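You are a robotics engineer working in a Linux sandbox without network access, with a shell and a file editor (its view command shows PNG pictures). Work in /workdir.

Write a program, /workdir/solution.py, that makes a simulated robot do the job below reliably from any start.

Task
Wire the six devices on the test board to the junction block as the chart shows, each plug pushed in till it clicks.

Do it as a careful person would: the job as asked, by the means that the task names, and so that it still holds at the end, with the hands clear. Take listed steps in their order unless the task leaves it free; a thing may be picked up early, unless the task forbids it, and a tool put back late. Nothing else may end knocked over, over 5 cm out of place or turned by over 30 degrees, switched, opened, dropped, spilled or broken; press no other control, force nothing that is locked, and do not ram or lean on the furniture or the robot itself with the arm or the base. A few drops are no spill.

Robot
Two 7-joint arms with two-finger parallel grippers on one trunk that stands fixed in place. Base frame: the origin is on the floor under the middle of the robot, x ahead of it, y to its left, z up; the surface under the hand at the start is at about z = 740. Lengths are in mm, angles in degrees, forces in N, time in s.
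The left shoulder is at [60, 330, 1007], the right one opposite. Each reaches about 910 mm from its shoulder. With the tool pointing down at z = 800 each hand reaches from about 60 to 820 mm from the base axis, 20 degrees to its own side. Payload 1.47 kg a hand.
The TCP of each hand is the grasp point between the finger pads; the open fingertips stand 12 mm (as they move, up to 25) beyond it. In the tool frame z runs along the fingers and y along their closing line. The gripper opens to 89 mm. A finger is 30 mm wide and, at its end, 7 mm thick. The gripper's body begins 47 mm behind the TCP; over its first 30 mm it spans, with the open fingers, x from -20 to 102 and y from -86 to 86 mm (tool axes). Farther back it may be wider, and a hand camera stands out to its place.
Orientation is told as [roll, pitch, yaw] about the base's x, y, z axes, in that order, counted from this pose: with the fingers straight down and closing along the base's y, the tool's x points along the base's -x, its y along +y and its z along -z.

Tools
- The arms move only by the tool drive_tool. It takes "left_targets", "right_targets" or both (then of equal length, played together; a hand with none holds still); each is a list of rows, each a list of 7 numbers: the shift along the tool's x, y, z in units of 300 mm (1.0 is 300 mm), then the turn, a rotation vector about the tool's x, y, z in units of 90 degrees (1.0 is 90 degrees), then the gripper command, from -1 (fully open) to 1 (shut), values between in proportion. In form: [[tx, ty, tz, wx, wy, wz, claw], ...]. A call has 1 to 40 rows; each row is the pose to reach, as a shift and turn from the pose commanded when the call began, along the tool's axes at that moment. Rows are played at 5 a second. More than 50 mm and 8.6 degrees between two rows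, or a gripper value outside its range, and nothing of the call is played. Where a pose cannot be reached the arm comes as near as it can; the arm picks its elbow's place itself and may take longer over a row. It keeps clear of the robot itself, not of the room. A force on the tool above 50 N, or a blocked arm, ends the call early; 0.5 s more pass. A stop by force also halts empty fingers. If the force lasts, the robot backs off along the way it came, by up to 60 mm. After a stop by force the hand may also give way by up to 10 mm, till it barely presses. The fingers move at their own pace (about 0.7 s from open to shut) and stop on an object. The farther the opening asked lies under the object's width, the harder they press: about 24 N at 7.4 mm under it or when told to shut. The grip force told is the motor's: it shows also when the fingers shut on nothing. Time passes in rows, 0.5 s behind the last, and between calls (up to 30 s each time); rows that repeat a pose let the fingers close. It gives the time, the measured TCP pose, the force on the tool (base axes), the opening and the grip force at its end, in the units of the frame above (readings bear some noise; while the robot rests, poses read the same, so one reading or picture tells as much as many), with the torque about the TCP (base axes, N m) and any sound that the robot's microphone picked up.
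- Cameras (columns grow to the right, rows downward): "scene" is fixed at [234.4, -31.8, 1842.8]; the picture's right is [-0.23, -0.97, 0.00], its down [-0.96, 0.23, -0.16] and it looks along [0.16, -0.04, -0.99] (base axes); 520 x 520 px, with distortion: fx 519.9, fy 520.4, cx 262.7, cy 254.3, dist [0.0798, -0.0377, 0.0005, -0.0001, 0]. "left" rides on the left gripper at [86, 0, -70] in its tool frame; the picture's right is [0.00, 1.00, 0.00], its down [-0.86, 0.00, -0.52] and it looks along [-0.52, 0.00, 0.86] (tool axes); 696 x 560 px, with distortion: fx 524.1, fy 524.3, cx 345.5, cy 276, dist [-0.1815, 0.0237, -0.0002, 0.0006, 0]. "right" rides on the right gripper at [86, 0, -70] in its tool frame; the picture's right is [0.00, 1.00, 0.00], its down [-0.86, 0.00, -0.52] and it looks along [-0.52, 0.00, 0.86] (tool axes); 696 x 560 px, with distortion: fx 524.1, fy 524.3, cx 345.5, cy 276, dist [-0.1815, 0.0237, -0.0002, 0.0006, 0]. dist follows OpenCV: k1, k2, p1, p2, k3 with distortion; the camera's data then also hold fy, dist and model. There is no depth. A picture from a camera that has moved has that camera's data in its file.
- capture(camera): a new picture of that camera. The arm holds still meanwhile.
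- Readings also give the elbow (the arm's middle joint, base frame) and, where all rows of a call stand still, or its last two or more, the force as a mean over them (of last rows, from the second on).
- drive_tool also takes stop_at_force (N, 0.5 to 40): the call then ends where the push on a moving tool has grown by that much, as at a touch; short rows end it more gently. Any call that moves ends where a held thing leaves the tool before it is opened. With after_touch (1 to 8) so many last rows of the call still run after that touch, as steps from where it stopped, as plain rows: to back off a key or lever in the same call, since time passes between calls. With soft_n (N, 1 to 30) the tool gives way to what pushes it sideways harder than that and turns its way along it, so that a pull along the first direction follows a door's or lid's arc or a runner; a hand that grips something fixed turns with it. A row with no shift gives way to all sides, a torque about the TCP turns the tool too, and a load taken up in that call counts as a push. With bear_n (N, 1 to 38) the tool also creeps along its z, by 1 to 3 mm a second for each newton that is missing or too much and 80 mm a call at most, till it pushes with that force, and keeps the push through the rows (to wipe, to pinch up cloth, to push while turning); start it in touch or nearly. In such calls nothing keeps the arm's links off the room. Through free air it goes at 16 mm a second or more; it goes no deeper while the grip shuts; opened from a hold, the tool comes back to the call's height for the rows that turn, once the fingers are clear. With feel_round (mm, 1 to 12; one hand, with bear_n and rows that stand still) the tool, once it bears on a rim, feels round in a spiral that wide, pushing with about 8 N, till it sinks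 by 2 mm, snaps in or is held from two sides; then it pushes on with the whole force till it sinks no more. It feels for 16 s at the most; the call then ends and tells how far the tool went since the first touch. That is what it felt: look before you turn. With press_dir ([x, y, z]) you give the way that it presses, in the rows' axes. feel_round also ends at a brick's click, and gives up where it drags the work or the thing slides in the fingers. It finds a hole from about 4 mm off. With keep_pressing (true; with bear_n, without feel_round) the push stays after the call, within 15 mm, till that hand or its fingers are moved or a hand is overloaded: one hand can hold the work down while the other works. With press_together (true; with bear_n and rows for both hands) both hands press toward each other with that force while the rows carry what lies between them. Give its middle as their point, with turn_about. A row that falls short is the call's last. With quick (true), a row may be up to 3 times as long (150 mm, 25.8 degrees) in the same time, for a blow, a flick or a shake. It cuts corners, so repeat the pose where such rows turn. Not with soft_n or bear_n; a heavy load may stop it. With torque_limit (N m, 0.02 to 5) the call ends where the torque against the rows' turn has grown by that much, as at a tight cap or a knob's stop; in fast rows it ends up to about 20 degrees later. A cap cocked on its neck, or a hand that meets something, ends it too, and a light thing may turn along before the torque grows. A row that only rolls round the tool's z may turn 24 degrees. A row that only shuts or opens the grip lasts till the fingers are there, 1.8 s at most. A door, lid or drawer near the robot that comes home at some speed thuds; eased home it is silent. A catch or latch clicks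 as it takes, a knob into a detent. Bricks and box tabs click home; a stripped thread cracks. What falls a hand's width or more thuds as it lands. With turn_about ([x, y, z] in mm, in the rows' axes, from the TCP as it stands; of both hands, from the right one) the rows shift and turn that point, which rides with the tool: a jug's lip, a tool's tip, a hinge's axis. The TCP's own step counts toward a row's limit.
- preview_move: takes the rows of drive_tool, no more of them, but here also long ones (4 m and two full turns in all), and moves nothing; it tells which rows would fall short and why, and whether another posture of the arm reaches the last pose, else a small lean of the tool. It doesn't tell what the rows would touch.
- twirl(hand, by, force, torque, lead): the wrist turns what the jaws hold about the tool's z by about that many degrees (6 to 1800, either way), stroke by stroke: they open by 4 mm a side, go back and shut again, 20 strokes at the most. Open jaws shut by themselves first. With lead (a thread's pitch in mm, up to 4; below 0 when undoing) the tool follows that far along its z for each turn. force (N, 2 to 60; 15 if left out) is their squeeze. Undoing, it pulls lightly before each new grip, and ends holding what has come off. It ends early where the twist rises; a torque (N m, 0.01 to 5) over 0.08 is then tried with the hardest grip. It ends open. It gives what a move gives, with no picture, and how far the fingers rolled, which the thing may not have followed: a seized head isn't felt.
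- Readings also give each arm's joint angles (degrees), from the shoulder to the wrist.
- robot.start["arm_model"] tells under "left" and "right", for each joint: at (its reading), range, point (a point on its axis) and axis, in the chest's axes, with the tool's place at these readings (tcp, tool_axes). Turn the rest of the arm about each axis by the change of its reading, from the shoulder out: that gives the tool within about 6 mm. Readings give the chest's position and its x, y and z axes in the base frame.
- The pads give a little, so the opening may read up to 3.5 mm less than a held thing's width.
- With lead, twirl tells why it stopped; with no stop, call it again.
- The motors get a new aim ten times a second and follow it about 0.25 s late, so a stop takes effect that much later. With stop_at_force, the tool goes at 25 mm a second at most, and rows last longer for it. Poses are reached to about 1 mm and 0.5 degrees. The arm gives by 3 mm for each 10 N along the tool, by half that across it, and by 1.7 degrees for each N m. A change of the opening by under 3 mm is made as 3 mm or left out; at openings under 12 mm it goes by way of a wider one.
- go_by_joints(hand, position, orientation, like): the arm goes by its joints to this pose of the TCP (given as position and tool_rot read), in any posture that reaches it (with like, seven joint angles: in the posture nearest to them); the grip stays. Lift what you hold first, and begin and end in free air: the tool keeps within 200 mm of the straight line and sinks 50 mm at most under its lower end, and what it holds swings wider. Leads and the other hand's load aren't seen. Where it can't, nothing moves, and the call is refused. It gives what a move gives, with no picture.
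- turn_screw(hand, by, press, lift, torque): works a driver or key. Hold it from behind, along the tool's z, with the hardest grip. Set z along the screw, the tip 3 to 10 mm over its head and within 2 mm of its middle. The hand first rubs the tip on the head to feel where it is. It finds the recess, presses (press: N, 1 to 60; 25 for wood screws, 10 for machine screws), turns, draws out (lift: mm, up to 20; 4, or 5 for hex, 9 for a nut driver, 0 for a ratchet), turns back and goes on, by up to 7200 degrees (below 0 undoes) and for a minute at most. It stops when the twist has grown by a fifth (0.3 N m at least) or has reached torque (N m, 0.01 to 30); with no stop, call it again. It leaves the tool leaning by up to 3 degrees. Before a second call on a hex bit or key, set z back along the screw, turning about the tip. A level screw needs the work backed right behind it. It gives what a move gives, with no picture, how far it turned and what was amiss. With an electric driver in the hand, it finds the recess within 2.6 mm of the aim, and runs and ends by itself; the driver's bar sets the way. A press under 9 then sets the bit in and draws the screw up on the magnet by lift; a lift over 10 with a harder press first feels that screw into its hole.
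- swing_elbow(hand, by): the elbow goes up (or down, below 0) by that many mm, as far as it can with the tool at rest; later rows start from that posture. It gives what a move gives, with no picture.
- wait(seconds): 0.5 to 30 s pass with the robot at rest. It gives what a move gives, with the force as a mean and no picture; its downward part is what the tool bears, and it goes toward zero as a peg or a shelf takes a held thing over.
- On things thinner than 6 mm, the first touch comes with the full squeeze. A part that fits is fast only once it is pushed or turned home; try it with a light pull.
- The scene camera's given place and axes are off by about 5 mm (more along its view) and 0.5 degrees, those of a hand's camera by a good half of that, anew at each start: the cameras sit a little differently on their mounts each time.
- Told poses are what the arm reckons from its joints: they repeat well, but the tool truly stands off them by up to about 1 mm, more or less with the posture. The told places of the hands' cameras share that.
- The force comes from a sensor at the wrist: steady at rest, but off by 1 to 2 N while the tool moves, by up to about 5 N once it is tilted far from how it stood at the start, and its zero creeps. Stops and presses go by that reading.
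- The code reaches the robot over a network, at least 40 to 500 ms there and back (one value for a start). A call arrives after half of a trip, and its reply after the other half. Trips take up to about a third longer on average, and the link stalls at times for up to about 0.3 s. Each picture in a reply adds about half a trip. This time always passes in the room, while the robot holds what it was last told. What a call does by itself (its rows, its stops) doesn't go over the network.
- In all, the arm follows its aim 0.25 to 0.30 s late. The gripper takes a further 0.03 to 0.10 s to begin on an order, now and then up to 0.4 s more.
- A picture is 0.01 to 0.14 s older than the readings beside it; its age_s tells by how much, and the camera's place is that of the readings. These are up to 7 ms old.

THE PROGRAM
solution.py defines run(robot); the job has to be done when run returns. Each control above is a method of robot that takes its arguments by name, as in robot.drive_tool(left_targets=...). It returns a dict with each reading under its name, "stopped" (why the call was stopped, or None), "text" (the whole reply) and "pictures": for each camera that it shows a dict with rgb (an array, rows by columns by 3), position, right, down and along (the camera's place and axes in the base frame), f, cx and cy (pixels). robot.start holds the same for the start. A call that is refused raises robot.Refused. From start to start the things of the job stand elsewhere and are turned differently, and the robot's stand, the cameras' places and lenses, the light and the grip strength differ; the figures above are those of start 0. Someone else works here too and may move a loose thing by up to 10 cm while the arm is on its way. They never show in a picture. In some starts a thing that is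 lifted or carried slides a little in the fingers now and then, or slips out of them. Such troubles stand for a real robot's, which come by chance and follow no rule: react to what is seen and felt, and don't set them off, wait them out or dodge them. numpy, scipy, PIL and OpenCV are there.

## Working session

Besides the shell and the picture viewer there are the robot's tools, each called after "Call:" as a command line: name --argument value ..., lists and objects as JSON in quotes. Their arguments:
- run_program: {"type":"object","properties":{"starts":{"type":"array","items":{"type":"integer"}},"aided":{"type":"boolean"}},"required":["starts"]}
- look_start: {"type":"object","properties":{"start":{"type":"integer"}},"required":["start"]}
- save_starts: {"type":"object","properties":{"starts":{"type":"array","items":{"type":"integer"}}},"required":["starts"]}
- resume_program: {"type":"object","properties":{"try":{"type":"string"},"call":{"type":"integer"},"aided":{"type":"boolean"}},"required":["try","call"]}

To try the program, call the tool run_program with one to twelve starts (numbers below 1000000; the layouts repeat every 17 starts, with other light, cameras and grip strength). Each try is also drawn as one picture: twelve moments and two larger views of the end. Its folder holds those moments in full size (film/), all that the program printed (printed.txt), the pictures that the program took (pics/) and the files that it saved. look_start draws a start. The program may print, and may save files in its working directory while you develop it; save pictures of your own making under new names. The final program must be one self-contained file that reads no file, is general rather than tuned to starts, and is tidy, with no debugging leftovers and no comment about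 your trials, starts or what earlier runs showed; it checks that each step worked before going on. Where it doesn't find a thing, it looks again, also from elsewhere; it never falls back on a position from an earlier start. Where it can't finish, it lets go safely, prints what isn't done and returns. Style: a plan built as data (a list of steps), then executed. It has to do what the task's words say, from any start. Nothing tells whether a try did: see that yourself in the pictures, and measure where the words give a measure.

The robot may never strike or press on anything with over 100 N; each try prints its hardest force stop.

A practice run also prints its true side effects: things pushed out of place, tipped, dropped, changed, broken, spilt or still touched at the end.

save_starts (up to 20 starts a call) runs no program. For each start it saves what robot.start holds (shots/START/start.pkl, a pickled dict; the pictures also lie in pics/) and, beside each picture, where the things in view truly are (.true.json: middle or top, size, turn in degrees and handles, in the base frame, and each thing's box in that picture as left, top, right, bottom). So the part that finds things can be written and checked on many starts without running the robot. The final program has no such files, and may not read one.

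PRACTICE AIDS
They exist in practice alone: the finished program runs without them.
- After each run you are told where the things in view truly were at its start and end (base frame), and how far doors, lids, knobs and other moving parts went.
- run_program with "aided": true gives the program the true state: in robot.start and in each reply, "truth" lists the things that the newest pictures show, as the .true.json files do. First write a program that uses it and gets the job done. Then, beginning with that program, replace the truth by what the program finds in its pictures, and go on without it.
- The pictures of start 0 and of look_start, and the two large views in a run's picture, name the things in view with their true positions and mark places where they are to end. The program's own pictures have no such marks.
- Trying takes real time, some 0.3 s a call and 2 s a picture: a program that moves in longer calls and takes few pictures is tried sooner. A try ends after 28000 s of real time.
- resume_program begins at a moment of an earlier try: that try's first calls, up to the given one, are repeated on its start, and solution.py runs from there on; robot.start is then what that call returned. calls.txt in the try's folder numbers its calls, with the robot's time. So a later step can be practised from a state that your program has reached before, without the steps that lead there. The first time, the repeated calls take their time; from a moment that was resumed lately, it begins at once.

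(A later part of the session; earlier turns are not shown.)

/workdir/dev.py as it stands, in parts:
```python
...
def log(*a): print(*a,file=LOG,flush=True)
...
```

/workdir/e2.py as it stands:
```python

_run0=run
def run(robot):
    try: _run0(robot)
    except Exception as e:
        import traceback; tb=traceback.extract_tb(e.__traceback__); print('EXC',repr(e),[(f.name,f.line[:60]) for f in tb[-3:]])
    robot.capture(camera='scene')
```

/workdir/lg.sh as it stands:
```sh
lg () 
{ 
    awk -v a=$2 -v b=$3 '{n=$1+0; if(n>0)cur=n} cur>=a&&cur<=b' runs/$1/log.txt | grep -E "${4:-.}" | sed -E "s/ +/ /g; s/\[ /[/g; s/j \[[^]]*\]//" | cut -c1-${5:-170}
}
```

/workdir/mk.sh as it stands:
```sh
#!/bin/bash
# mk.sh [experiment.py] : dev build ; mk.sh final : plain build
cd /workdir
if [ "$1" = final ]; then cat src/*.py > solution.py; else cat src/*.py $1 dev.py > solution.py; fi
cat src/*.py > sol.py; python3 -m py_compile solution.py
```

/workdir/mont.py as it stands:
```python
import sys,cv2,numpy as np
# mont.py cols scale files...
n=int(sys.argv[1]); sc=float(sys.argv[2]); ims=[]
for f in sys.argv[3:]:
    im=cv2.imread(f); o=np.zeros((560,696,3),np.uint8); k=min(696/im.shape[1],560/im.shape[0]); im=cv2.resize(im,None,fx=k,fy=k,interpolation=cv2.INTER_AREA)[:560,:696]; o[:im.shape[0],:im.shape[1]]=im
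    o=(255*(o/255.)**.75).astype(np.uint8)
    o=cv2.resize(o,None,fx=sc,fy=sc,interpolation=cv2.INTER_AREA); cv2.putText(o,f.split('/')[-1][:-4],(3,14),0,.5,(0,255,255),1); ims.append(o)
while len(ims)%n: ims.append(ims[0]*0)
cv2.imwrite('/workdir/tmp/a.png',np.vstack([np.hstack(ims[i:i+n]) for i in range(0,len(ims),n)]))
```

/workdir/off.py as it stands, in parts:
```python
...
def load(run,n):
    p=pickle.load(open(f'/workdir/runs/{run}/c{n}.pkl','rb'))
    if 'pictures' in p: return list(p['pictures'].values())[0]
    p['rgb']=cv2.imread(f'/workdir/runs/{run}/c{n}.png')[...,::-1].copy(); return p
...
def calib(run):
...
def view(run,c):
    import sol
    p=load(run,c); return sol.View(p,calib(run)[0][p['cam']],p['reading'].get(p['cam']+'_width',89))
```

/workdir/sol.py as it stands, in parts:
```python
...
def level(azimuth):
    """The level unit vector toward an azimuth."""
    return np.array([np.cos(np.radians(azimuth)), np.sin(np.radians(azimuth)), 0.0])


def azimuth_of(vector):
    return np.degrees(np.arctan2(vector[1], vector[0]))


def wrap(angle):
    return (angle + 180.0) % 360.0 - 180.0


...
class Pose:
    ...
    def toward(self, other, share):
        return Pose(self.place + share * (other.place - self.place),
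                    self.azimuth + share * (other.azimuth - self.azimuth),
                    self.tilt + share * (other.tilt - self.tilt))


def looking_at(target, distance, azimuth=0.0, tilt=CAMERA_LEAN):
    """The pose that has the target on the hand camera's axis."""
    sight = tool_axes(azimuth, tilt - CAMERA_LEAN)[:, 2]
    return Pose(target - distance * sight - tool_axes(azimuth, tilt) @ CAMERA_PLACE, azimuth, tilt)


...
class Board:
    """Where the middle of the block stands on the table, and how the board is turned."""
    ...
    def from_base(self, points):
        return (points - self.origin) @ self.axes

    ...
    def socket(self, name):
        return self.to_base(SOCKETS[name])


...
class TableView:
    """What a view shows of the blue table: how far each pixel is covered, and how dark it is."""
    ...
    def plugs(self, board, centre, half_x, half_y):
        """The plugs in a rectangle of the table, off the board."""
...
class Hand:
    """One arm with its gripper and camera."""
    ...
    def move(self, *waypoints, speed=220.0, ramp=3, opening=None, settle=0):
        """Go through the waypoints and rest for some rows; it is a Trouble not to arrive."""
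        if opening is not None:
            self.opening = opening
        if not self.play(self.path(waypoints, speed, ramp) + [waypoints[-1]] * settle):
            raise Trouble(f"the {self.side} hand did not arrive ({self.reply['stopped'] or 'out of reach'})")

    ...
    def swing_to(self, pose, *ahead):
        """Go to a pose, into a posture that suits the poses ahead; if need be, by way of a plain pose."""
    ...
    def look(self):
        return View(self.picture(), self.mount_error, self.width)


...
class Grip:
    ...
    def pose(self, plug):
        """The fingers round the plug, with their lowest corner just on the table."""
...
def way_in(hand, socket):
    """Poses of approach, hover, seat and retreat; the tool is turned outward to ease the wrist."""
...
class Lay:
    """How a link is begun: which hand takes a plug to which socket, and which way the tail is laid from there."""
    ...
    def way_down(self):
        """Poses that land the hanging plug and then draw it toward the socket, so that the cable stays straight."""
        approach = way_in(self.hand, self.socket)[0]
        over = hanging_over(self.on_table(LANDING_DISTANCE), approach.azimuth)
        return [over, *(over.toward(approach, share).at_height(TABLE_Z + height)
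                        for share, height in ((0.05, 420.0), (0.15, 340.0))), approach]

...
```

Call:
run_program --starts '[17,19,21,23,24,26,28,22]' --aided true

```text
start 17: the program ran to its end; ended at 1029 s after 548 calls; force stops 0; side effects: none; picture: runs/017_start17/film.png
truly, at the start (base frame, mm): yellow lead middle [425.0, 204.0, 744.0]; yellow plug middle [433.0, 334.0, 747.0], turned -10.0 degrees; yellow plug middle [475.0, 327.0, 747.0], turned 170.0 degrees; grey lead middle [343.0, -214.0, 744.0]; grey plug middle [319.0, -84.0, 747.0], turned 8.0 degrees; grey plug middle [343.0, -81.0, 747.0], turned 4.0 degrees; grey lead middle [356.0, -508.0, 743.0]; grey plug middle [343.0, -374.0, 747.0], turned 176.0 degrees; grey plug middle [385.0, -377.0, 747.0], turned 176.0 degrees; yellow lead middle [367.0, 134.0, 743.0]; yellow plug middle [417.0, 259.0, 747.0], turned -26.0 degrees; yellow plug middle [453.0, 237.0, 747.0], turned 148.0 degrees; grey lead middle [399.0, -210.0, 744.0]; grey plug middle [456.0, -89.0, 747.0], turned -29.0 degrees; grey plug middle [484.0, -107.0, 747.0], turned -34.0 degrees; grey lead middle [498.0, -522.0, 743.0]
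truly, at the end (base frame, mm): yellow lead middle [630.0, 16.0, 823.0]; yellow plug middle [567.0, -98.0, 795.0], turned 28.0 degrees; yellow plug middle [560.0, 140.0, 809.0], turned -72.0 degrees; grey lead middle [406.0, -73.0, 745.0]; grey plug middle [283.0, -94.0, 747.0], turned 113.0 degrees; grey plug middle [276.0, -38.0, 747.0], turned -137.0 degrees; grey lead middle [545.0, -353.0, 801.0]; grey plug middle [568.0, -201.0, 795.0], turned 25.0 degrees; grey plug middle [559.0, -440.0, 799.0], turned -38.0 degrees; yellow lead middle [630.0, -230.0, 838.0]; yellow plug middle [568.0, -133.0, 795.0], turned 24.0 degrees; yellow plug middle [559.0, -300.0, 801.0], turned -30.0 degrees; grey lead middle [633.0, -44.0, 850.0]; grey plug middle [568.0, -167.0, 795.0], turned 35.0 degrees; grey plug middle [560.0, 65.0, 805.0], turned -23.0 degrees; grey lead middle [501.0, -295.0, 817.0]
wire the light barrier: the grey plug is not where it should be
wire the tag scanner: the grey plug is not where it should be
wire the tag scanner: the grey plug is not where it should be
wire the tag scanner: no loose grey lead is in view
wire the tag scanner: the grey plug is not where it should be
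wire the tag scanner: the fingers did not close on a plug
wire the tag scanner: no loose grey lead is in view
wire the tag scanner: no loose grey lead is in view
wire the tag scanner: no loose grey lead is in view
wire the tag scanner: no loose grey lead is in view
wire the tag scanner: the grey plug is not where it should be
wire the tag scanner: no loose grey lead is in view
wire the tag scanner: no loose grey lead is in view
Not plugged in: tag scanner, port 1.

start 19: the program ran to its end; ended at 1421 s after 730 calls; force stops 0; side effects: none; picture: runs/017_start19/film.png
truly, at the start (base frame, mm): yellow lead middle [383.0, 189.0, 743.0]; yellow plug middle [389.0, 323.0, 747.0], turned 163.0 degrees; yellow plug middle [430.0, 314.0, 747.0], turned 168.0 degrees; grey lead middle [291.0, -202.0, 741.0]; grey plug middle [320.0, -70.0, 747.0], turned -22.0 degrees; grey plug middle [359.0, -86.0, 747.0], turned -22.0 degrees; grey lead middle [368.0, -491.0, 743.0]; grey plug middle [338.0, -361.0, 747.0], turned -176.0 degrees; grey plug middle [380.0, -358.0, 747.0], turned -177.0 degrees; yellow lead middle [385.0, 47.0, 743.0]; yellow plug middle [429.0, 173.0, 747.0], turned 158.0 degrees; yellow plug middle [464.0, 155.0, 747.0], turned 151.0 degrees; grey lead middle [382.0, -166.0, 743.0]; grey plug middle [418.0, -37.0, 747.0], turned 155.0 degrees; grey plug middle [456.0, -54.0, 747.0], turned 153.0 degrees; grey lead middle [430.0, -515.0, 743.0]
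truly, at the end (base frame, mm): yellow lead middle [562.0, -180.0, 817.0]; yellow plug middle [568.0, -132.0, 797.0], turned 19.0 degrees; yellow plug middle [560.0, -300.0, 801.0], turned 135.0 degrees; grey lead middle [591.0, 32.0, 833.0]; grey plug middle [560.0, 0.0, 809.0], turned 43.0 degrees; grey plug middle [567.0, -64.0, 797.0], turned -117.0 degrees; grey lead middle [637.0, -323.0, 837.0]; grey plug middle [561.0, -365.0, 800.0], turned 16.0 degrees; grey plug middle [568.0, -235.0, 795.0], turned -16.0 degrees; yellow lead middle [589.0, -8.0, 822.0]; yellow plug middle [560.0, 140.0, 809.0], turned 159.0 degrees; yellow plug middle [568.0, -99.0, 795.0], turned -29.0 degrees; grey lead middle [580.0, -31.0, 832.0]; grey plug middle [560.0, 65.0, 805.0], turned 24.0 degrees; grey plug middle [568.0, -167.0, 795.0], turned -118.0 degrees; grey lead middle [636.0, -329.0, 833.0]
wire the signal lamp: the grey plug is not where it should be
wire the gate switch: the yellow plug is not where it should be
wire the gate switch: the fingers did not close on a plug
wire the light barrier: the grey plug is not where it should be
wire the tag scanner: the grey plug is not where it should be
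wire the tag scanner: the fingers do not get round the plug in the port 1
wire the tag scanner: the grey plug is not where it should be
All six devices are wired.

start 21: the program ran to its end; ended at 1503 s after 812 calls; force stops 0; side effects: tb grey2 b is still touched; tb grey2 a does not stay where it was left; picture: runs/017_start21/film.png
truly, at the start (base frame, mm): yellow lead middle [441.0, 249.0, 743.0]; yellow plug middle [398.0, 376.0, 747.0], turned 10.0 degrees; yellow plug middle [440.0, 383.0, 747.0], turned -171.0 degrees; grey lead middle [457.0, -12.0, 743.0]; grey plug middle [371.0, 91.0, 747.0], turned -149.0 degrees; grey plug middle [407.0, 113.0, 747.0], turned -150.0 degrees; grey lead middle [430.0, -320.0, 746.0]; grey plug middle [388.0, -194.0, 747.0], turned -161.0 degrees; grey plug middle [412.0, -190.0, 748.0], turned -156.0 degrees; yellow lead middle [540.0, 373.0, 743.0]; yellow plug middle [597.0, 475.0, 747.0], turned -13.0 degrees; yellow plug middle [638.0, 465.0, 747.0], turned 166.0 degrees; grey lead middle [511.0, -58.0, 745.0]; grey plug middle [501.0, 66.0, 747.0], turned -180.0 degrees; grey plug middle [543.0, 66.0, 747.0], turned 179.0 degrees; grey lead middle [461.0, -291.0, 745.0]
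truly, at the end (base frame, mm): yellow lead middle [684.0, 224.0, 848.0]; yellow plug middle [618.0, 101.0, 795.0], turned 32.0 degrees; yellow plug middle [610.0, 340.0, 809.0], turned -22.0 degrees; grey lead middle [679.0, -138.0, 841.0]; grey plug middle [610.0, -165.0, 799.0], turned -75.0 degrees; grey plug middle [617.0, -35.0, 795.0], turned -31.0 degrees; grey lead middle [498.0, 45.0, 1039.0]; grey plug middle [567.0, -41.0, 828.0], turned -99.0 degrees; grey plug middle [426.0, 128.0, 1178.0], turned 156.0 degrees; yellow lead middle [671.0, -8.0, 859.0]; yellow plug middle [617.0, 66.0, 796.0], turned 12.0 degrees; yellow plug middle [610.0, -100.0, 801.0], turned 165.0 degrees; grey lead middle [682.0, 140.0, 850.0]; grey plug middle [618.0, 33.0, 795.0], turned 34.0 degrees; grey plug middle [609.0, 264.0, 806.0], turned -46.0 degrees; grey lead middle [604.0, -112.0, 823.0]
wire the signal lamp: the grey plug is not where it should be
wire the signal lamp: the grey plug does not lie free
wire the vacuum switch: the grey plug is not where it should be
wire the tag scanner: the fingers did not come down on the table
wire the tag scanner: the grey plug does not lie free
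wire the tag scanner: the grey plug does not lie free
wire the tag scanner: the grey plug does not lie free
wire the tag scanner: the grey plug is not where it should be
EXC RuntimeError('time cap') [('move', 'if not self.play(self.path(waypoints, speed, ramp) + [waypoi'), ('play', 'self.reply = self.robot.drive_tool(**{f"{self.side}_targets"'), ('g', "if s.last['t']>CAP and not(name=='capture' and kw['camera']=")]

start 23: the program ran to its end; ended at 1502 s after 734 calls; force stops 0; side effects: tb grey4 a is still touched; tb grey4 lead is still touched; picture: runs/017_start23/film.png
truly, at the start (base frame, mm): yellow lead middle [251.0, 175.0, 743.0]; yellow plug middle [272.0, 307.0, 747.0], turned -19.0 degrees; yellow plug middle [312.0, 294.0, 747.0], turned -19.0 degrees; grey lead middle [324.0, -135.0, 743.0]; grey plug middle [286.0, -7.0, 747.0], turned -172.0 degrees; grey plug middle [327.0, -1.0, 747.0], turned -174.0 degrees; grey lead middle [346.0, -336.0, 743.0]; grey plug middle [290.0, -215.0, 747.0], turned -164.0 degrees; grey plug middle [330.0, -203.0, 747.0], turned -165.0 degrees; yellow lead middle [424.0, 237.0, 743.0]; yellow plug middle [404.0, 345.0, 747.0], turned 32.0 degrees; yellow plug middle [405.0, 371.0, 747.0], turned 51.0 degrees; grey lead middle [404.0, -80.0, 743.0]; grey plug middle [406.0, 51.0, 747.0], turned 177.0 degrees; grey plug middle [447.0, 49.0, 747.0], turned -1.0 degrees; grey lead middle [420.0, -320.0, 744.0]
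truly, at the end (base frame, mm): yellow lead middle [561.0, 178.0, 828.0]; yellow plug middle [509.0, 290.0, 809.0], turned 46.0 degrees; yellow plug middle [519.0, 51.0, 796.0], turned -87.0 degrees; grey lead middle [560.0, -173.0, 835.0]; grey plug middle [509.0, -289.0, 799.0], turned -6.0 degrees; grey plug middle [519.0, -51.0, 795.0], turned -71.0 degrees; grey lead middle [546.0, -171.0, 834.0]; grey plug middle [510.0, -215.0, 800.0], turned 103.0 degrees; grey plug middle [517.0, -85.0, 795.0], turned 9.0 degrees; yellow lead middle [502.0, -36.0, 804.0]; yellow plug middle [510.0, -150.0, 802.0], turned 136.0 degrees; yellow plug middle [517.0, 17.0, 795.0], turned 30.0 degrees; grey lead middle [543.0, 132.0, 825.0]; grey plug middle [510.0, 151.0, 819.0], turned -96.0 degrees; grey plug middle [471.0, 139.0, 774.0], turned -42.0 degrees; grey lead middle [522.0, 20.0, 791.0]
wire the signal lamp: the grey plug is not where it should be
wire the emergency stop: the yellow plug is not where it should be
wire the vacuum switch: the grey plug is not where it should be
wire the gate switch: the left hand did not arrive (stopped in row 4 (left hand): the held thing left the tool; the commanded pose is now the measured one)
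wire the gate switch: the left hand did not arrive (stopped in row 4 (left hand): the held thing left the tool; the commanded pose is now the measured one)
wire the gate switch: the fingers did not come down on the table
wire the tag scanner: the grey plug is not where it should be
wire the tag scanner: the fingers do not get round the plug in the port 1
wire the tag scanner: the plug has moved in the fingers
wire the tag scanner: the grey plug is not where it should be
wire the tag scanner: the grey plug is not where it should be
EXC RuntimeError('time cap') [('press', 'hand.play([hold.nose_at(aim, azimuth, 0.08 * push)] * 3)'), ('play', 'self.reply = self.robot.drive_tool(**{f"{self.side}_targets"'), ('g', "if s.last['t']>CAP and not(name=='capture' and kw['camera']=")]

start 24: the program ran to its end; ended at 1110 s after 603 calls; force stops 0; side effects: none; picture: runs/017_start24/film.png
truly, at the start (base frame, mm): yellow lead middle [260.0, 182.0, 727.0]; yellow plug middle [319.0, 301.0, 747.0], turned -38.0 degrees; yellow plug middle [351.0, 275.0, 747.0], turned -39.0 degrees; grey lead middle [286.0, -241.0, 740.0]; grey plug middle [316.0, -110.0, 747.0], turned -22.0 degrees; grey plug middle [354.0, -126.0, 747.0], turned -22.0 degrees; grey lead middle [341.0, -486.0, 743.0]; grey plug middle [337.0, -352.0, 747.0], turned 172.0 degrees; grey plug middle [379.0, -357.0, 747.0], turned 171.0 degrees; yellow lead middle [471.0, 63.0, 743.0]; yellow plug middle [415.0, 172.0, 747.0], turned 38.0 degrees; yellow plug middle [448.0, 197.0, 747.0], turned -143.0 degrees; grey lead middle [429.0, -189.0, 743.0]; grey plug middle [440.0, -55.0, 747.0], turned 166.0 degrees; grey plug middle [481.0, -65.0, 747.0], turned 164.0 degrees;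 grey lead middle [482.0, -527.0, 743.0]
truly, at the end (base frame, mm): yellow lead middle [626.0, -226.0, 865.0]; yellow plug middle [569.0, -133.0, 795.0], turned 84.0 degrees; yellow plug middle [560.0, -300.0, 801.0], turned 17.0 degrees; grey lead middle [642.0, -8.0, 829.0]; grey plug middle [568.0, -65.0, 795.0], turned 11.0 degrees; grey plug middle [560.0, 0.0, 809.0], turned -29.0 degrees; grey lead middle [591.0, -346.0, 819.0]; grey plug middle [569.0, -202.0, 795.0], turned 110.0 degrees; grey plug middle [560.0, -440.0, 799.0], turned -39.0 degrees; yellow lead middle [633.0, 10.0, 842.0]; yellow plug middle [568.0, -99.0, 795.0], turned 17.0 degrees; yellow plug middle [559.0, 140.0, 809.0], turned -23.0 degrees; grey lead middle [547.0, -23.0, 807.0]; grey plug middle [560.0, 65.0, 805.0], turned 18.0 degrees; grey plug middle [568.0, -167.0, 795.0], turned -31.0 degrees; grey lead middle [621.0, -322.0, 811.0]
wire the signal lamp: the right hand did not arrive (stopped in row 6 (right hand): the held thing left the tool; the commanded pose is now the measured one)
wire the signal lamp: the grey plug is not where it should be
wire the light barrier: the grey plug is not where it should be
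wire the tag scanner: the grey plug does not lie free
All six devices are wired.

start 26: the program ran to its end; ended at 753 s after 431 calls; force stops 0; side effects: none; picture: runs/017_start26/film.png
truly, at the start (base frame, mm): yellow lead middle [544.0, 290.0, 743.0]; yellow plug middle [470.0, 402.0, 747.0], turned 25.0 degrees; yellow plug middle [509.0, 419.0, 747.0], turned -156.0 degrees; grey lead middle [450.0, -150.0, 743.0]; grey plug middle [435.0, -17.0, 747.0], turned 177.0 degrees; grey plug middle [477.0, -19.0, 747.0], turned 175.0 degrees; grey lead middle [479.0, -419.0, 743.0]; grey plug middle [429.0, -295.0, 747.0], turned -167.0 degrees; grey plug middle [469.0, -285.0, 747.0], turned -168.0 degrees; yellow lead middle [573.0, 120.0, 743.0]; yellow plug middle [529.0, 229.0, 747.0], turned 39.0 degrees; yellow plug middle [562.0, 255.0, 747.0], turned 34.0 degrees; grey lead middle [579.0, -131.0, 743.0]; grey plug middle [554.0, -11.0, 747.0], turned -157.0 degrees; grey plug middle [568.0, 7.0, 748.0], turned 168.0 degrees; grey lead middle [577.0, -395.0, 743.0]
truly, at the end (base frame, mm): yellow lead middle [711.0, 123.0, 864.0]; yellow plug middle [659.0, 240.0, 809.0], turned 23.0 degrees; yellow plug middle [667.0, 1.0, 795.0], turned -57.0 degrees; grey lead middle [732.0, -211.0, 868.0]; grey plug middle [668.0, -135.0, 795.0], turned 25.0 degrees; grey plug middle [659.0, -264.0, 800.0], turned -42.0 degrees; grey lead middle [659.0, -255.0, 806.0]; grey plug middle [668.0, -101.0, 795.0], turned 29.0 degrees; grey plug middle [660.0, -340.0, 799.0], turned -36.0 degrees; yellow lead middle [721.0, -105.0, 872.0]; yellow plug middle [667.0, -33.0, 795.0], turned 28.0 degrees; yellow plug middle [660.0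, -200.0, 801.0], turned 164.0 degrees; grey lead middle [668.0, 94.0, 821.0]; grey plug middle [660.0, 165.0, 805.0], turned 37.0 degrees; grey plug middle [667.0, -65.0, 795.0], turned -145.0 degrees; grey lead middle [736.0, 64.0, 879.0]
wire the gate switch: the right hand did not arrive (stopped in row 5 (right hand): the held thing left the tool; the commanded pose is now the measured one)
All six devices are wired.

start 28: the program ran to its end; ended at 1244 s after 673 calls; force stops 0; side effects: none; picture: runs/017_start28/film.png
truly, at the start (base frame, mm): yellow lead middle [420.0, 148.0, 743.0]; yellow plug middle [335.0, 252.0, 747.0], turned 32.0 degrees; yellow plug middle [371.0, 273.0, 747.0], turned -150.0 degrees; grey lead middle [351.0, -241.0, 743.0]; grey plug middle [318.0, -111.0, 747.0], turned -175.0 degrees; grey plug middle [360.0, -107.0, 747.0], turned -177.0 degrees; grey lead middle [368.0, -552.0, 745.0]; grey plug middle [317.0, -425.0, 748.0], turned -43.0 degrees; grey plug middle [375.0, -431.0, 747.0], turned 166.0 degrees; yellow lead middle [451.0, 150.0, 747.0]; yellow plug middle [525.0, 234.0, 747.0], turned -35.0 degrees; yellow plug middle [555.0, 245.0, 747.0], turned 162.0 degrees; grey lead middle [475.0, -154.0, 743.0]; grey plug middle [421.0, -43.0, 747.0], turned -145.0 degrees; grey plug middle [455.0, -19.0, 747.0], turned 37.0 degrees; grey lead middle [453.0, -462.0, 743.0]
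truly, at the end (base frame, mm): yellow lead middle [610.0, 28.0, 864.0]; yellow plug middle [559.0, 140.0, 809.0], turned 39.0 degrees; yellow plug middle [570.0, -99.0, 796.0], turned -82.0 degrees; grey lead middle [464.0, -151.0, 778.0]; grey plug middle [257.0, -165.0, 728.0], turned 55.0 degrees; grey plug middle [569.0, -64.0, 796.0], turned -18.0 degrees; grey lead middle [606.0, -319.0, 837.0]; grey plug middle [569.0, -201.0, 795.0], turned 82.0 degrees; grey plug middle [560.0, -440.0, 799.0], turned 158.0 degrees; yellow lead middle [621.0, -202.0, 857.0]; yellow plug middle [568.0, -133.0, 795.0], turned 28.0 degrees; yellow plug middle [560.0, -300.0, 801.0], turned 161.0 degrees; grey lead middle [564.0, 0.0, 829.0]; grey plug middle [560.0, 65.0, 805.0], turned 23.0 degrees; grey plug middle [568.0, -165.0, 796.0], turned -76.0 degrees; grey lead middle [635.0, -314.0, 840.0]
wire the emergency stop: the yellow plug is not where it should be
wire the vacuum switch: the grey plug is not where it should be
wire the tag scanner: the grey plug is not where it should be
wire the tag scanner: the fingers do not get round the plug in the port 1
wire the tag scanner: the fingers do not get round the plug in the port 1
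wire the tag scanner: the fingers do not get round the plug in the port 1
wire the tag scanner: the fingers do not get round the plug in the port 1
wire the tag scanner: the fingers do not get round the plug in the port 1
wire the tag scanner: the fingers do not get round the plug in the port 1
wire the tag scanner: the fingers do not get round the plug in the port 1
wire the tag scanner: the fingers do not get round the plug in the port 1
wire the tag scanner: the fingers do not get round the plug in the port 1
wire the tag scanner: the fingers do not get round the plug in the port 1
wire the tag scanner: the fingers do not get round the plug in the port 1
Not plugged in: tag scanner.

start 22: the program ran to its end; ended at 920 s after 547 calls; force stops 0; side effects: none; picture: runs/017_start22/film.png
truly, at the start (base frame, mm): yellow lead middle [393.0, 139.0, 743.0]; yellow plug middle [325.0, 255.0, 747.0], turned 22.0 degrees; yellow plug middle [365.0, 270.0, 747.0], turned -159.0 degrees; grey lead middle [379.0, -128.0, 743.0]; grey plug middle [344.0, 1.0, 747.0], turned -174.0 degrees; grey plug middle [386.0, 6.0, 747.0], turned -175.0 degrees; grey lead middle [321.0, -420.0, 743.0]; grey plug middle [331.0, -286.0, 747.0], turned 166.0 degrees; grey plug middle [372.0, -296.0, 747.0], turned 166.0 degrees; yellow lead middle [509.0, 146.0, 750.0]; yellow plug middle [459.0, 256.0, 747.0], turned -147.0 degrees; yellow plug middle [494.0, 280.0, 748.0], turned -142.0 degrees; grey lead middle [451.0, -180.0, 745.0]; grey plug middle [443.0, -67.0, 747.0], turned -173.0 degrees; grey plug middle [485.0, -62.0, 747.0], turned -173.0 degrees; grey lead middle [411.0, -404.0, 743.0]
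truly, at the end (base frame, mm): yellow lead middle [614.0, 68.0, 821.0]; yellow plug middle [568.0, -49.0, 795.0], turned 15.0 degrees; yellow plug middle [559.0, 190.0, 809.0], turned -143.0 degrees; grey lead middle [630.0, 7.0, 854.0]; grey plug middle [567.0, -117.0, 795.0], turned 30.0 degrees; grey plug middle [560.0, 115.0, 805.0], turned -46.0 degrees; grey lead middle [610.0, -273.0, 862.0]; grey plug middle [568.0, -151.0, 795.0], turned 80.0 degrees; grey plug middle [559.0, -389.0, 799.0], turned -40.0 degrees; yellow lead middle [619.0, -156.0, 867.0]; yellow plug middle [567.0, -83.0, 795.0], turned 13.0 degrees; yellow plug middle [560.0, -250.0, 801.0], turned 165.0 degrees; grey lead middle [633.0, -8.0, 844.0]; grey plug middle [567.0, -15.0, 795.0], turned 29.0 degrees; grey plug middle [559.0, 50.0, 809.0], turned -130.0 degrees; grey lead middle [633.0, -261.0, 865.0]
wire the emergency stop: the yellow plug is not where it should be
wire the light barrier: the grey plug is not where it should be
All six devices are wired.
```

```bash
cd /workdir; cat > t22.py <<'E'
# lost tails: list captures of look_for preceding 'not where' trouble
import sys,glob,re,pickle,numpy as np
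from off import *
for d in sorted(glob.glob('runs/'+sys.argv[1]+'*')):
    run=d.split('/')[1]; L=open(d+'/log.txt').read().split('\n'); cs=[]; ch=None; kind=None
    m,b=calib(run)
    for l in L:
        if l.startswith(('CHOOSE','AGAIN')): ch=l; cs=[]; kind='pick'
        if 'snap' in l: cs=[]; kind='tail'
        if l.startswith('SHIFT'): cs=[]; kind+='S'
        if ' look_for' in l and 'capture' in l: cs.append(int(l.split()[0]))
        if 'not where' in l:
            col=l.split()[2]; T=pickle.load(open(f'{d}/c{cs[0]}.pkl','rb'))['truth']
            P=[(b.from_base(np.array(t['centre'])).round().astype(int).tolist(),round(t['yaw'])) for t in T if t['name']==col+' plug']
            P=[p for p in P if not(abs(p[0][0])<14 and p[0][2]>45)]
            e=re.findall(r'\[([^\]]*)\] (-?\d+)',ch)[-1]; ex=b.from_base(np.array([*map(float,e[0].split()),740.]))[:2].round()
            print(run[4:],kind,cs[0],cs[-1],re.findall(r'\) (?:(left|right) \[.*?\] )?([a-z 0-9]+) \[',ch)[0],'exp',ex,e[1],P)
E
python3 t22.py 017
```

```text
start17 tail 304 310 ('left', 'light barrier') exp [-180.  375.] 142 [([-263, 49, 10], 11), ([-249, 71, 8], -111), ([-310, 366, -12], -87)]
start17 pick 375 382 ('right', 'port 1') exp [-172.  -75.] -142 [([-263, 49, 10], 11), ([-249, 71, 8], -111)]
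start17 pickS 408 414 ('right', 'port 1') exp [-172.  -75.] -142 [([-284, 52, 7], 113), ([-292, 113, 7], 76)]
start17 pick 436 442 ('left', 'port 1') exp [-172.  245.] 142 [([-284, 52, 7], 113), ([-292, 113, 7], 76)]
start17 pick 517 523 ('left', 'port 1') exp [-172.  245.] 142 [([-285, 55, 7], 113), ([-292, 111, 7], -137)]
start19 tail 65 71 ('right', 'signal lamp') exp [-115. -499.] -122 [([-248, 79, 7], -22), ([-209, 63, 7], -22), ([-230, -212, 7], -176), ([-188, -209, 7], -177), ([-150, 112, 7], 155), ([-112, 95, 7], 153)]
start19 tail 318 324 ('left', 'port 3') exp [-135.  209.] 130 [([-310, 124, -13], -86)]
start19 tail 445 451 ('left', 'port 4') exp [-172.  143.] 142 [([-247, 79, 8], -21), ([-210, 60, 8], -20), ([-310, 14, -13], -47)]
start19 tail 586 592 ('left', 'port 1') exp [-172.  245.] 142 [([-309, 215, -15], -89)]
start19 tail 645 651 ('', 'tag scanner') exp [-180.  310.] 142 [([-310, 305, -14], -88)]
start21 tail 76 82 ('right', 'signal lamp') exp [-117. -500.] -122 [([-247, 40, 8], -149), ([-211, 62, 8], -150), ([-200, -422, 9], -124), ([-167, -393, 10], -118), ([-117, 15, 9], -145), ([-75, 15, 9], 180)]
start21 tail 318 324 ('right', 'vacuum switch') exp [-181. -376.] -142 [([-312, -373, -11], 79), ([-243, -238, 8], -65), ([-245, -220, 8], -77), ([-117, 17, 9], 1), ([-75, 15, 9], 179)]
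start21 tail 787 793 ('right', 'port 1') exp [-173.  -76.] -142 []
start22 tail 121 127 ('left', 'emergency stop') exp [-180.  450.] 142 [([-310, 325, -12], -37), ([-109, 355, 8], -147), ([-74, 379, 8], -144)]
start22 tail 415 421 ('left', 'light barrier') exp [-180.  375.] 142 [([-310, 375, -13], -82), ([-125, 32, 8], 8), ([-82, 37, 8], -173)]
start23 tail 66 72 ('left', 'port 5') exp [-172.  109.] 142 [([-128, -35, 12], 11), ([-270, -152, 8], 28), ([-177, -107, 7], 9), ([-112, 51, 8], 177), ([-71, 49, 7], -1)]
start23 tail 160 166 ('left', 'emergency stop') exp [-143.  483.] 130 [([-310, 386, -12], -76), ([-113, 345, 7], 32), ([-112, 371, 8], 51)]
start23 tail 260 266 ('left', 'port 6') exp [-183.   63.] 146 [([-165, -141, 10], 136), ([-112, 51, 8], 177), ([-71, 49, 7], -2)]
start23 tail 551 557 ('right', 'port 1') exp [-174.  -75.] -142 []
start23 tail 650 656 ('left', 'tag scanner') exp [-180.  310.] 142 [([-95, 140, 18], -40)]
start23 tail 692 698 ('', 'port 1') exp [-172.  245.] 142 [([-81, 89, 15], 5)]
start24 tail 83 89 ('right', 'port 5') exp [-171. -212.] -142 [([-252, 40, 8], -22), ([-214, 24, 8], -22), ([-309, -203, -13], 86), ([-128, 95, 8], 166), ([-87, 85, 8], 164)]
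start24 tail 395 401 ('left', 'port 4') exp [-172.  143.] 142 [([-253, 43, 9], -20), ([-214, 28, 9], -28), ([-310, 105, -12], -61)]
start28 tail 127 133 ('left', 'emergency stop') exp [-156.  473.] 134 [([-311, 411, -12], -78), ([-45, 387, 8], -28), ([-13, 390, 8], 151)]
start28 tail 227 233 ('right', 'port 6') exp [-172. -246.] -142 [([-251, 39, 7], -175), ([-209, 43, 7], -177), ([-148, 107, 7], -145), ([-114, 131, 7], 37)]
start28 tail 479 485 ('right', 'port 1') exp [-172.  -76.] -142 [([-312, -13, -12], 53)]
```

```bash
cd /workdir; cat > t23.py <<'E'
# all lays: curl vs outcome
import sys,glob,re,pickle,numpy as np
from off import *; from sol import *
rows=[]
for d in sorted(glob.glob('runs/'+sys.argv[1]+'*')):
    run=d.split('/')[1]; L=open(d+'/log.txt').read().split('\n'); m,b=calib(run); st=None
    for i,l in enumerate(L):
        if l.startswith(('CHOOSE','AGAIN')):
            col=re.findall(r"colour='(\w+)'",l)[0]; sock=re.findall(r'\) (?:(?:left|right) \[.*?\] )?([a-z 0-9]+) \[',l)[0]; dr=int(re.findall(r'\] (-?\d+)',l)[-1]); st='pick'; again=l[0]=='A'; last=None; curl=None; sh=0
        if st=='pick' and l.startswith('SHIFT'): sh+=1
        if st=='pick' and ' look_for' in l and 'capture' in l: last=int(l.split()[0])
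        if st=='pick' and ' take<' in l: tk=np.array([float(x) for x in re.findall(r'\[([^\]]*)\]',l)[0].split()]); 
        if st=='pick' and 'snap' in l:
            st='tail'
            if last and not again:
                T=pickle.load(open(f'{d}/c{last}.pkl','rb'))['truth']; P=[np.array(t['centre']) for t in T if t['name']==col+' plug']
                P.sort(key=lambda p:np.linalg.norm((p-tk)[:2]))
                v=view(run,last); pl=[p for p in TableView(v).plugs(b,P[0],30,30)]
                if len(P)>1 and pl:
                    pl=min(pl,key=lambda p:np.linalg.norm(p.middle-P[0])); curl=round((P[1]-P[0])@level(pl.azimuth-90)*np.sign(dr))
            before=[np.array(t['centre']) for t in pickle.load(open(f'{d}/c{last}.pkl','rb'))['truth']] if last else []
        if st=='tail' and l.startswith('FOUND'):
            c=int(L[i-1].split()[0]); T=pickle.load(open(f'{d}/c{c}.pkl','rb'))['truth']; s=b.socket(sock); ex=s+235*level(dr)
            P=[t for t in T if t['name']==col+' plug' and t['centre'][2]<785]
            f=re.findall(r'array\(\[([^\]]*)\]\), (-?\d+)',l)
            if f:
                p=s+235*level(dr-5*np.sign(dr))+[*map(float,f[0][0].split(',')),0]; az=19+int(f[0][1])*np.sign(dr)
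                out=(round(np.linalg.norm((p-s)[:2])),round(np.sign(dr)*wrap(azimuth_of(p-s)-dr)),int(az))
            else:
                P=[t for t in P if t['centre'][2]<738]; out=('edge',[(round(np.linalg.norm((np.array(t['centre'])-s)[:2])),round(np.sign(dr)*wrap(azimuth_of(np.array(t['centre'])-s)-dr))) for t in P])
            rows.append((999 if curl is None else curl,run[9:],c,sock[:6],dr,sh,out)); st=None
for r in sorted(rows,key=lambda r:r[0]): print(*r)
E
python3 t23.py 017
```

```text
-99 23 260 port 6 146 0 ('edge', [])
-51 24 571 port 1 142 1 (234, -1, 8)
17 23 650 tag sc 142 0 ('edge', [])
20 21 76 signal -122 1 ('edge', [])
24 23 437 port 3 142 1 (217, 3, -22)
33 17 304 light  142 0 ('edge', [(338, 11)])
34 24 83 port 5 -142 0 ('edge', [(344, 12)])
39 19 180 port 2 -142 0 (249, -9, 10)
41 17 249 gate s -142 0 (213, -3, 14)
41 19 238 port 6 -142 0 (193, -2, 29)
41 23 66 port 5 142 0 ('edge', [])
41 23 493 port 4 142 0 (245, -1, 9)
41 24 182 port 2 142 0 (173, 2, 33)
41 24 328 gate s -142 0 (249, -6, 15)
41 24 395 port 4 142 0 ('edge', [(333, 16)])
41 26 61 signal -146 0 (210, 5, 31)
42 17 61 signal -142 0 (114, 18, 50)
42 19 65 signal -122 0 ('edge', [])
42 19 318 port 3 130 0 ('edge', [(328, 31)])
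42 19 445 port 4 142 0 ('edge', [(312, 32)])
42 21 318 vacuum -142 0 ('edge', [(343, 10)])
42 21 501 port 4 142 0 (215, -1, 1)
42 22 64 signal -134 0 (253, -12, 12)
42 22 415 light  142 0 ('edge', [(342, 10)])
42 26 200 vacuum -146 0 (218, 0, 35)
42 28 127 emerge 134 0 ('edge', [(326, 24)])
42 28 423 light  142 0 (259, -3, 9)
42 28 479 port 1 -142 0 ('edge', [(327, 20)])
43 17 133 port 2 142 0 (230, 0, 11)
43 21 253 port 2 142 0 (260, -14, 7)
43 22 121 emerge 142 0 ('edge', [(304, 31)])
43 22 513 port 1 142 0 (257, -16, -12)
43 23 160 emerge 130 0 ('edge', [(317, 33)])
43 26 117 emerge 122 0 (271, 13, 35)
56 21 787 port 1 -142 1 ('edge', [])
58 28 67 signal -122 0 (236, -8, 14)
68 19 586 port 1 142 0 ('edge', [(335, 15)])
70 26 337 light  142 1 (268, -12, -8)
88 22 293 port 3 142 1 (237, 7, 1)
95 28 350 port 3 126 1 (222, -6, -11)
98 26 257 port 3 142 0 (237, -10, -9)
114 21 444 port 3 142 1 (224, -9, -14)
999 17 189 port 6 -146 0 (257, -5, 34)
999 17 344 port 4 134 0 (247, 1, 33)
999 19 107 port 5 -126 0 (296, 2, 18)
999 19 363 port 3 -142 0 (276, 13, 3)
999 19 488 light  142 0 ('edge', [])
999 19 645 tag sc 142 0 ('edge', [(340, 11)])
999 19 687 tag sc 126 0 (294, 1, 18)
999 21 117 port 5 -142 0 (267, -6, 5)
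999 21 361 port 6 -134 0 (220, -2, 10)
999 22 162 port 2 142 0 (291, 0, 17)
999 22 225 vacuum -122 0 (249, -3, 26)
999 22 457 port 4 142 0 (244, -3, 26)
999 23 108 signal -122 0 (231, -7, 9)
999 23 200 emerge 126 0 (248, -5, 19)
999 23 304 port 6 -146 0 (252, -6, 8)
999 23 551 port 1 -142 0 ('edge', [])
999 23 692 port 1 142 0 ('edge', [])
999 24 125 signal -146 0 (258, -6, 15)
999 24 256 port 6 -142 0 (194, 22, 42)
999 24 436 light  142 0 (244, 4, 39)
999 26 396 port 1 -142 0 (225, -3, 13)
999 28 170 emerge 122 0 (258, -1, 15)
999 28 227 port 6 -142 0 ('edge', [])
999 28 267 vacuum -142 0 (200, -8, 27)
```

```bash
cd /workdir; . ./lg.sh; lg 017_start22 96 114 . 130; sed -n '100,108p' runs/017_start22/calls.txt | cut -c1-120; cat e5.py | head -30; python3 mont.py 3 0.55 runs/017_start22/c110.png runs/017_start22/c121.png runs/017_start22/c123.png 2>&1 | tail -1
```

```text
96 take<lift L t168/308 [329.6 243.9 790.1] [0 -20 111] F [-0.2 -0.3 -0.5] w 27.7  
97 touch<take L t171/311 [330.2 244. 769. ] [0 -20 111] F [-0.2 -0.4 1.1] w 27.7  ["stopped in row 12 (left hand): the force on th
98 take<lift L t172/312 [329.9 242.8 769.9] [0 -20 111] F [-0.2 -0.1 -0.2] w 27.7  
99 grip<shut_on L t173/313 [329.8 242.8 769.8] [0 -20 111] F [-0.2 -0.4 -0.3] w 14.8  
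100 take<lift L t175/318 [329.1 243. 868.6] [0 -20 111] F [-0.1 -0.3 -0.2] w 14.8  
101 lay_and_plug_in<begin L t179/329 [309.4 223.2 1199.6] [0 31 -166] F [0.1 -0.5 -0.3] w 15.1  
102 lay_and_plug_in<begin L t182/335 [278.3 328.1 1200.3] [0 50 -150] F [-0.2 -0.7 -0.3] w 15.1  
103 lay_and_plug_in<begin L t187/347 [551.9 186.1 935.4] [0 50 -150] F [-0.4 -0.5 -0.2] w 14.8  
104 plug_in<lay_and_plug_in L t187/350 [551.9 186. 935.5] [0 50 -150] F [-0.4 -0.5 -0.3] w 14.8  
105 plug_in<lay_and_plug_in L t189/354 [539.8 179.4 872. ] [0 70 -151] F [-0.3 -0.5 0. ] w 14.8  
106 plug_in<lay_and_plug_in capture left
HOLD [-0.4 -1.6 -0.5] -0.75
RING emergency stop [-0.1 0.8 0. ]
107 push_home<plug_in L t192/364 [540.3 178.9 834.4] [0 71 -150] F [0. -0.5 -0.3] w 14.8  
108 push_home<plug_in L t193/366 [540.3 178.9 834.4] [0 71 -150] F [-0.1 -0.6 -0.4] w 14.8  
109 push_home<plug_in L t194/368 [541.1 178.8 834.6] [0 71 -150] F [-0.1 -0.6 -0.2] w 14.8  
110 push_home<plug_in L t196/371 [540.9 180.1 834.5] [0 71 -150] F [0.1 -0.7 -0.1] w 14.8  
111 push_home<plug_in L t197/375 [541. 179.4 828.8] [0 71 -150] F [-0.5 -0.2 4.7] w 14.8  
112 press<push_home L t198/380 [541.1 179.4 828. ] [0 71 -150] F [-1. -0.4 5.8] w 14.8  
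PUSH 7.0 0.0 [0.1 0. -1.3] [-0.8 0.8 5.9]
113 press<push_home L t200/383 [540.5 179.2 826.4] [1 70 -149] F [1.2 -0.7 10.5] w 14.8  
PUSH 12.0 0.0 [-0.8 -0.1 -3.1] [1. -0.5 10.6]
114 press<push_home L t201/385 [540.4 178.8 825.1] [1 71 -149] F [1.3 0.3 15.4] w 14.8  
PUSH 16.0 0.0 [-0.9 -0.3 -4.3] [1.5 0.3 15.5]
100 175.0 s drive_tool
101 179.4 s drive_tool
102 181.8 s drive_tool
103 186.6 s drive_tool
104 187.4 s drive_tool
105 189.4 s drive_tool
106 189.5 s capture
107 192.1 s drive_tool
108 193.2 s drive_tool

def run(robot):
    np.set_printoptions(precision=2)
    hand=Hand(robot,'right'); hand.opening=0.
    az=round(hand.pose.azimuth/10)*10
    def nose(): return hand.place+hand.axes@NOSE_IN_TOOL
    mouth=nose()-8*UP; mouth[2]=780.
    def held():
        x=min((x for x in hand.reply['truth'] if 'plug' in x['name']),key=lambda x:np.linalg.norm(np.array(x['centre'])-nose()-25*UP))
        return x['centre'],x['tilt'],x['yaw'],x.get('foot_top_z')
    def state(tag,free,t0):
        F=hand.force-free; T=hand.reading('ft_torque')-t0-np.cross(hand.axes@NOSE_IN_TOOL/1000,F)
        B=np.array([level(az),level(az+90),UP])
        rv=Rotation.from_matrix(hand.axes@tool_axes(az,70).T).as_rotvec(degrees=True)
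        log('ST',tag,'nose',B@(nose()-mouth),'F',B@F,'T',B@T*1000,'rot',B@rv,held(),'SNAP' if hand.heard('snap') else '')
    for name,off,dp,comp in (('plain',(0,0),0,0),('comp',(0,0),0,1),('p-2',(0,0),-2,1),('p+2',(0,0),2,1),('back',(-1,0),0,1),('fwd',(1,0),0,1),('left',(0,1),0,1),('right',(0,-1),0,1)):
        aim=mouth+off[0]*level(az)+off[1]*level(az+90); tilt=70+dp
        hand.move(nose_at(aim+5*UP,az,tilt),speed=60.,settle=3)
        free,t0=hand.force,hand.reading('ft_torque'); state(name+' free',free,t0)
        hand.play(hand.path([nose_at(aim-10*UP,az,tilt)],12.),stop_at_force=4.); state('touch',free,t0)
        for push in (7,12,16,19):
            force=hand.force-free
            shift=0.35*force*[1,1,0]-0.8*(push-force[2])*hand.pose.axes[:,0]
            p=hand.pose.shifted(shift)
            if comp:
                p=nose_at(p.place+p.axes@NOSE_IN_TOOL,az,tilt-0.1*push)
            hand.play([p]*3); state(push,free,t0)
            if hand.heard('snap'): break
        hand.play([nose_at(nose(),az,tilt)]*2)
        hand.move(nose_at(aim+12*UP,az,tilt),speed=30.)
AttributeError: 'NoneType' object has no attribute 'shape'
```

```bash
cd /workdir; cat > e7.py <<'E'

def run(robot):
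    hands=[Hand(robot,s) for s in('left','right')]; hand,obs=hands; hand.opening=0.; hand.pose.azimuth=wrap(hand.pose.azimuth)
    hand.board=Board(np.array([567.5,-100.,740.]),0.)
    lay=Lay(hand,'yellow','emergency stop',142.)
    over,*down=lay.way_down()
    def tails():
        tr=robot.capture(camera='scene')['truth']
        log('TAIL',hand.place,[(hand.board.from_base(np.array(t['centre'])).round().astype(int).tolist(),round(t['yaw'])) for t in tr if t['name']=='yellow plug'][:2])
    tails(); robot.wait(seconds=0.5); tails()
    obs.swing_to(looking_at(np.array([430.,250.,950.]),640.,70.,95.))
    tails(); obs.look()
    for p in (down[0],down[0].toward(down[1],.5),down[1],down[1].toward(down[2],.33),down[1].toward(down[2],.66),down[2],way_in(hand,lay.socket)[1]):
        hand.move(p,speed=150.); tails(); obs.look()
E
cat e7.py e2.py > tmp/e.py; ./mk.sh tmp/e.py
```

```text
(no output)
```

Call:
resume_program --try "017_start22" --call 102 --aided true

```text
start 22: the program ran to its end; ended at 200 s after 28 calls; force stops 0; side effects: tb yellow0 a is still touched; picture: runs/018_start22/film.png
truly, at the start (base frame, mm): yellow lead middle [393.0, 139.0, 743.0]; yellow plug middle [325.0, 255.0, 747.0], turned 22.0 degrees; yellow plug middle [365.0, 270.0, 747.0], turned -159.0 degrees; grey lead middle [379.0, -128.0, 743.0]; grey plug middle [344.0, 1.0, 747.0], turned -174.0 degrees; grey plug middle [386.0, 6.0, 747.0], turned -175.0 degrees; grey lead middle [321.0, -420.0, 743.0]; grey plug middle [331.0, -286.0, 747.0], turned 166.0 degrees; grey plug middle [372.0, -296.0, 747.0], turned 166.0 degrees; yellow lead middle [509.0, 146.0, 750.0]; yellow plug middle [459.0, 256.0, 747.0], turned -147.0 degrees; yellow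 plug middle [494.0, 280.0, 748.0], turned -142.0 degrees; grey lead middle [451.0, -180.0, 745.0]; grey plug middle [443.0, -67.0, 747.0], turned -173.0 degrees; grey plug middle [485.0, -62.0, 747.0], turned -173.0 degrees; grey lead middle [411.0, -404.0, 743.0]
truly, at the end (base frame, mm): yellow lead middle [582.0, 260.0, 796.0]; yellow plug middle [560.0, 192.0, 860.0], turned 30.0 degrees; yellow plug middle [433.0, 357.0, 748.0], turned -115.0 degrees; grey lead middle [379.0, -128.0, 743.0]; grey plug middle [344.0, 1.0, 747.0], turned -174.0 degrees; grey plug middle [386.0, 6.0, 747.0], turned -175.0 degrees; grey lead middle [595.0, -273.0, 882.0]; grey plug middle [568.0, -151.0, 795.0], turned 80.0 degrees; grey plug middle [559.0, -389.0, 799.0], turned -40.0 degrees; yellow lead middle [509.0, 146.0, 750.0]; yellow plug middle [459.0, 256.0, 747.0], turned -147.0 degrees; yellow plug middle [494.0, 280.0, 748.0], turned -142.0 degrees; grey lead middle [451.0, -180.0, 745.0]; grey plug middle [443.0, -67.0, 747.0], turned -173.0 degrees; grey plug middle [485.0, -62.0, 747.0], turned -173.0 degrees; grey lead middle [411.0, -404.0, 743.0]
```

```bash
cd /workdir; grep -E "TAIL|capture right|REFU" runs/018_start22/log.txt | cut -c1-150; python3 mont.py 4 0.55 $(grep "capture right" runs/018_start22/log.txt | awk '{print "runs/018_start22/c"$1".png"}')
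```

```text
TAIL [ 278.4  328.  1200.3] [([-274, 436, 441], 30), ([-190, 493, 73], -150)]
TAIL [ 278.4  328.  1200.3] [([-274, 436, 441], 30), ([-202, 496, 72], -149)]
TAIL [ 278.4  328.  1200.3] [([-274, 436, 441], 29), ([-208, 492, 69], -149)]
6 run<run capture right
TAIL [ 292.1  320.9 1159.9] [([-262, 429, 400], 30), ([-202, 446, 26], -152)]
9 run<run capture right
TAIL [ 305.8  313.6 1119.8] [([-248, 422, 361], 30), ([-214, 504, 24], -145)]
12 run<run capture right
TAIL [ 319.3  306.6 1079.6] [([-234, 415, 321], 30), ([-206, 498, 20], -142)]
15 run<run capture right
TAIL [ 396.5  268.1 1032.7] [([-156, 377, 273], 30), ([-202, 495, 12], -128)]
18 run<run capture right
TAIL [473.4 227.7 984.5] [([-80, 336, 225], 30), ([-196, 494, 9], -119)]
21 run<run capture right
TAIL [552.3 187.5 934.7] [([0, 296, 176], 30), ([-134, 458, 8], -115)]
24 run<run capture right
TAIL [540.5 181.1 871.9] [([-8, 292, 120], 30), ([-134, 457, 8], -115)]
27 run<run capture right
```

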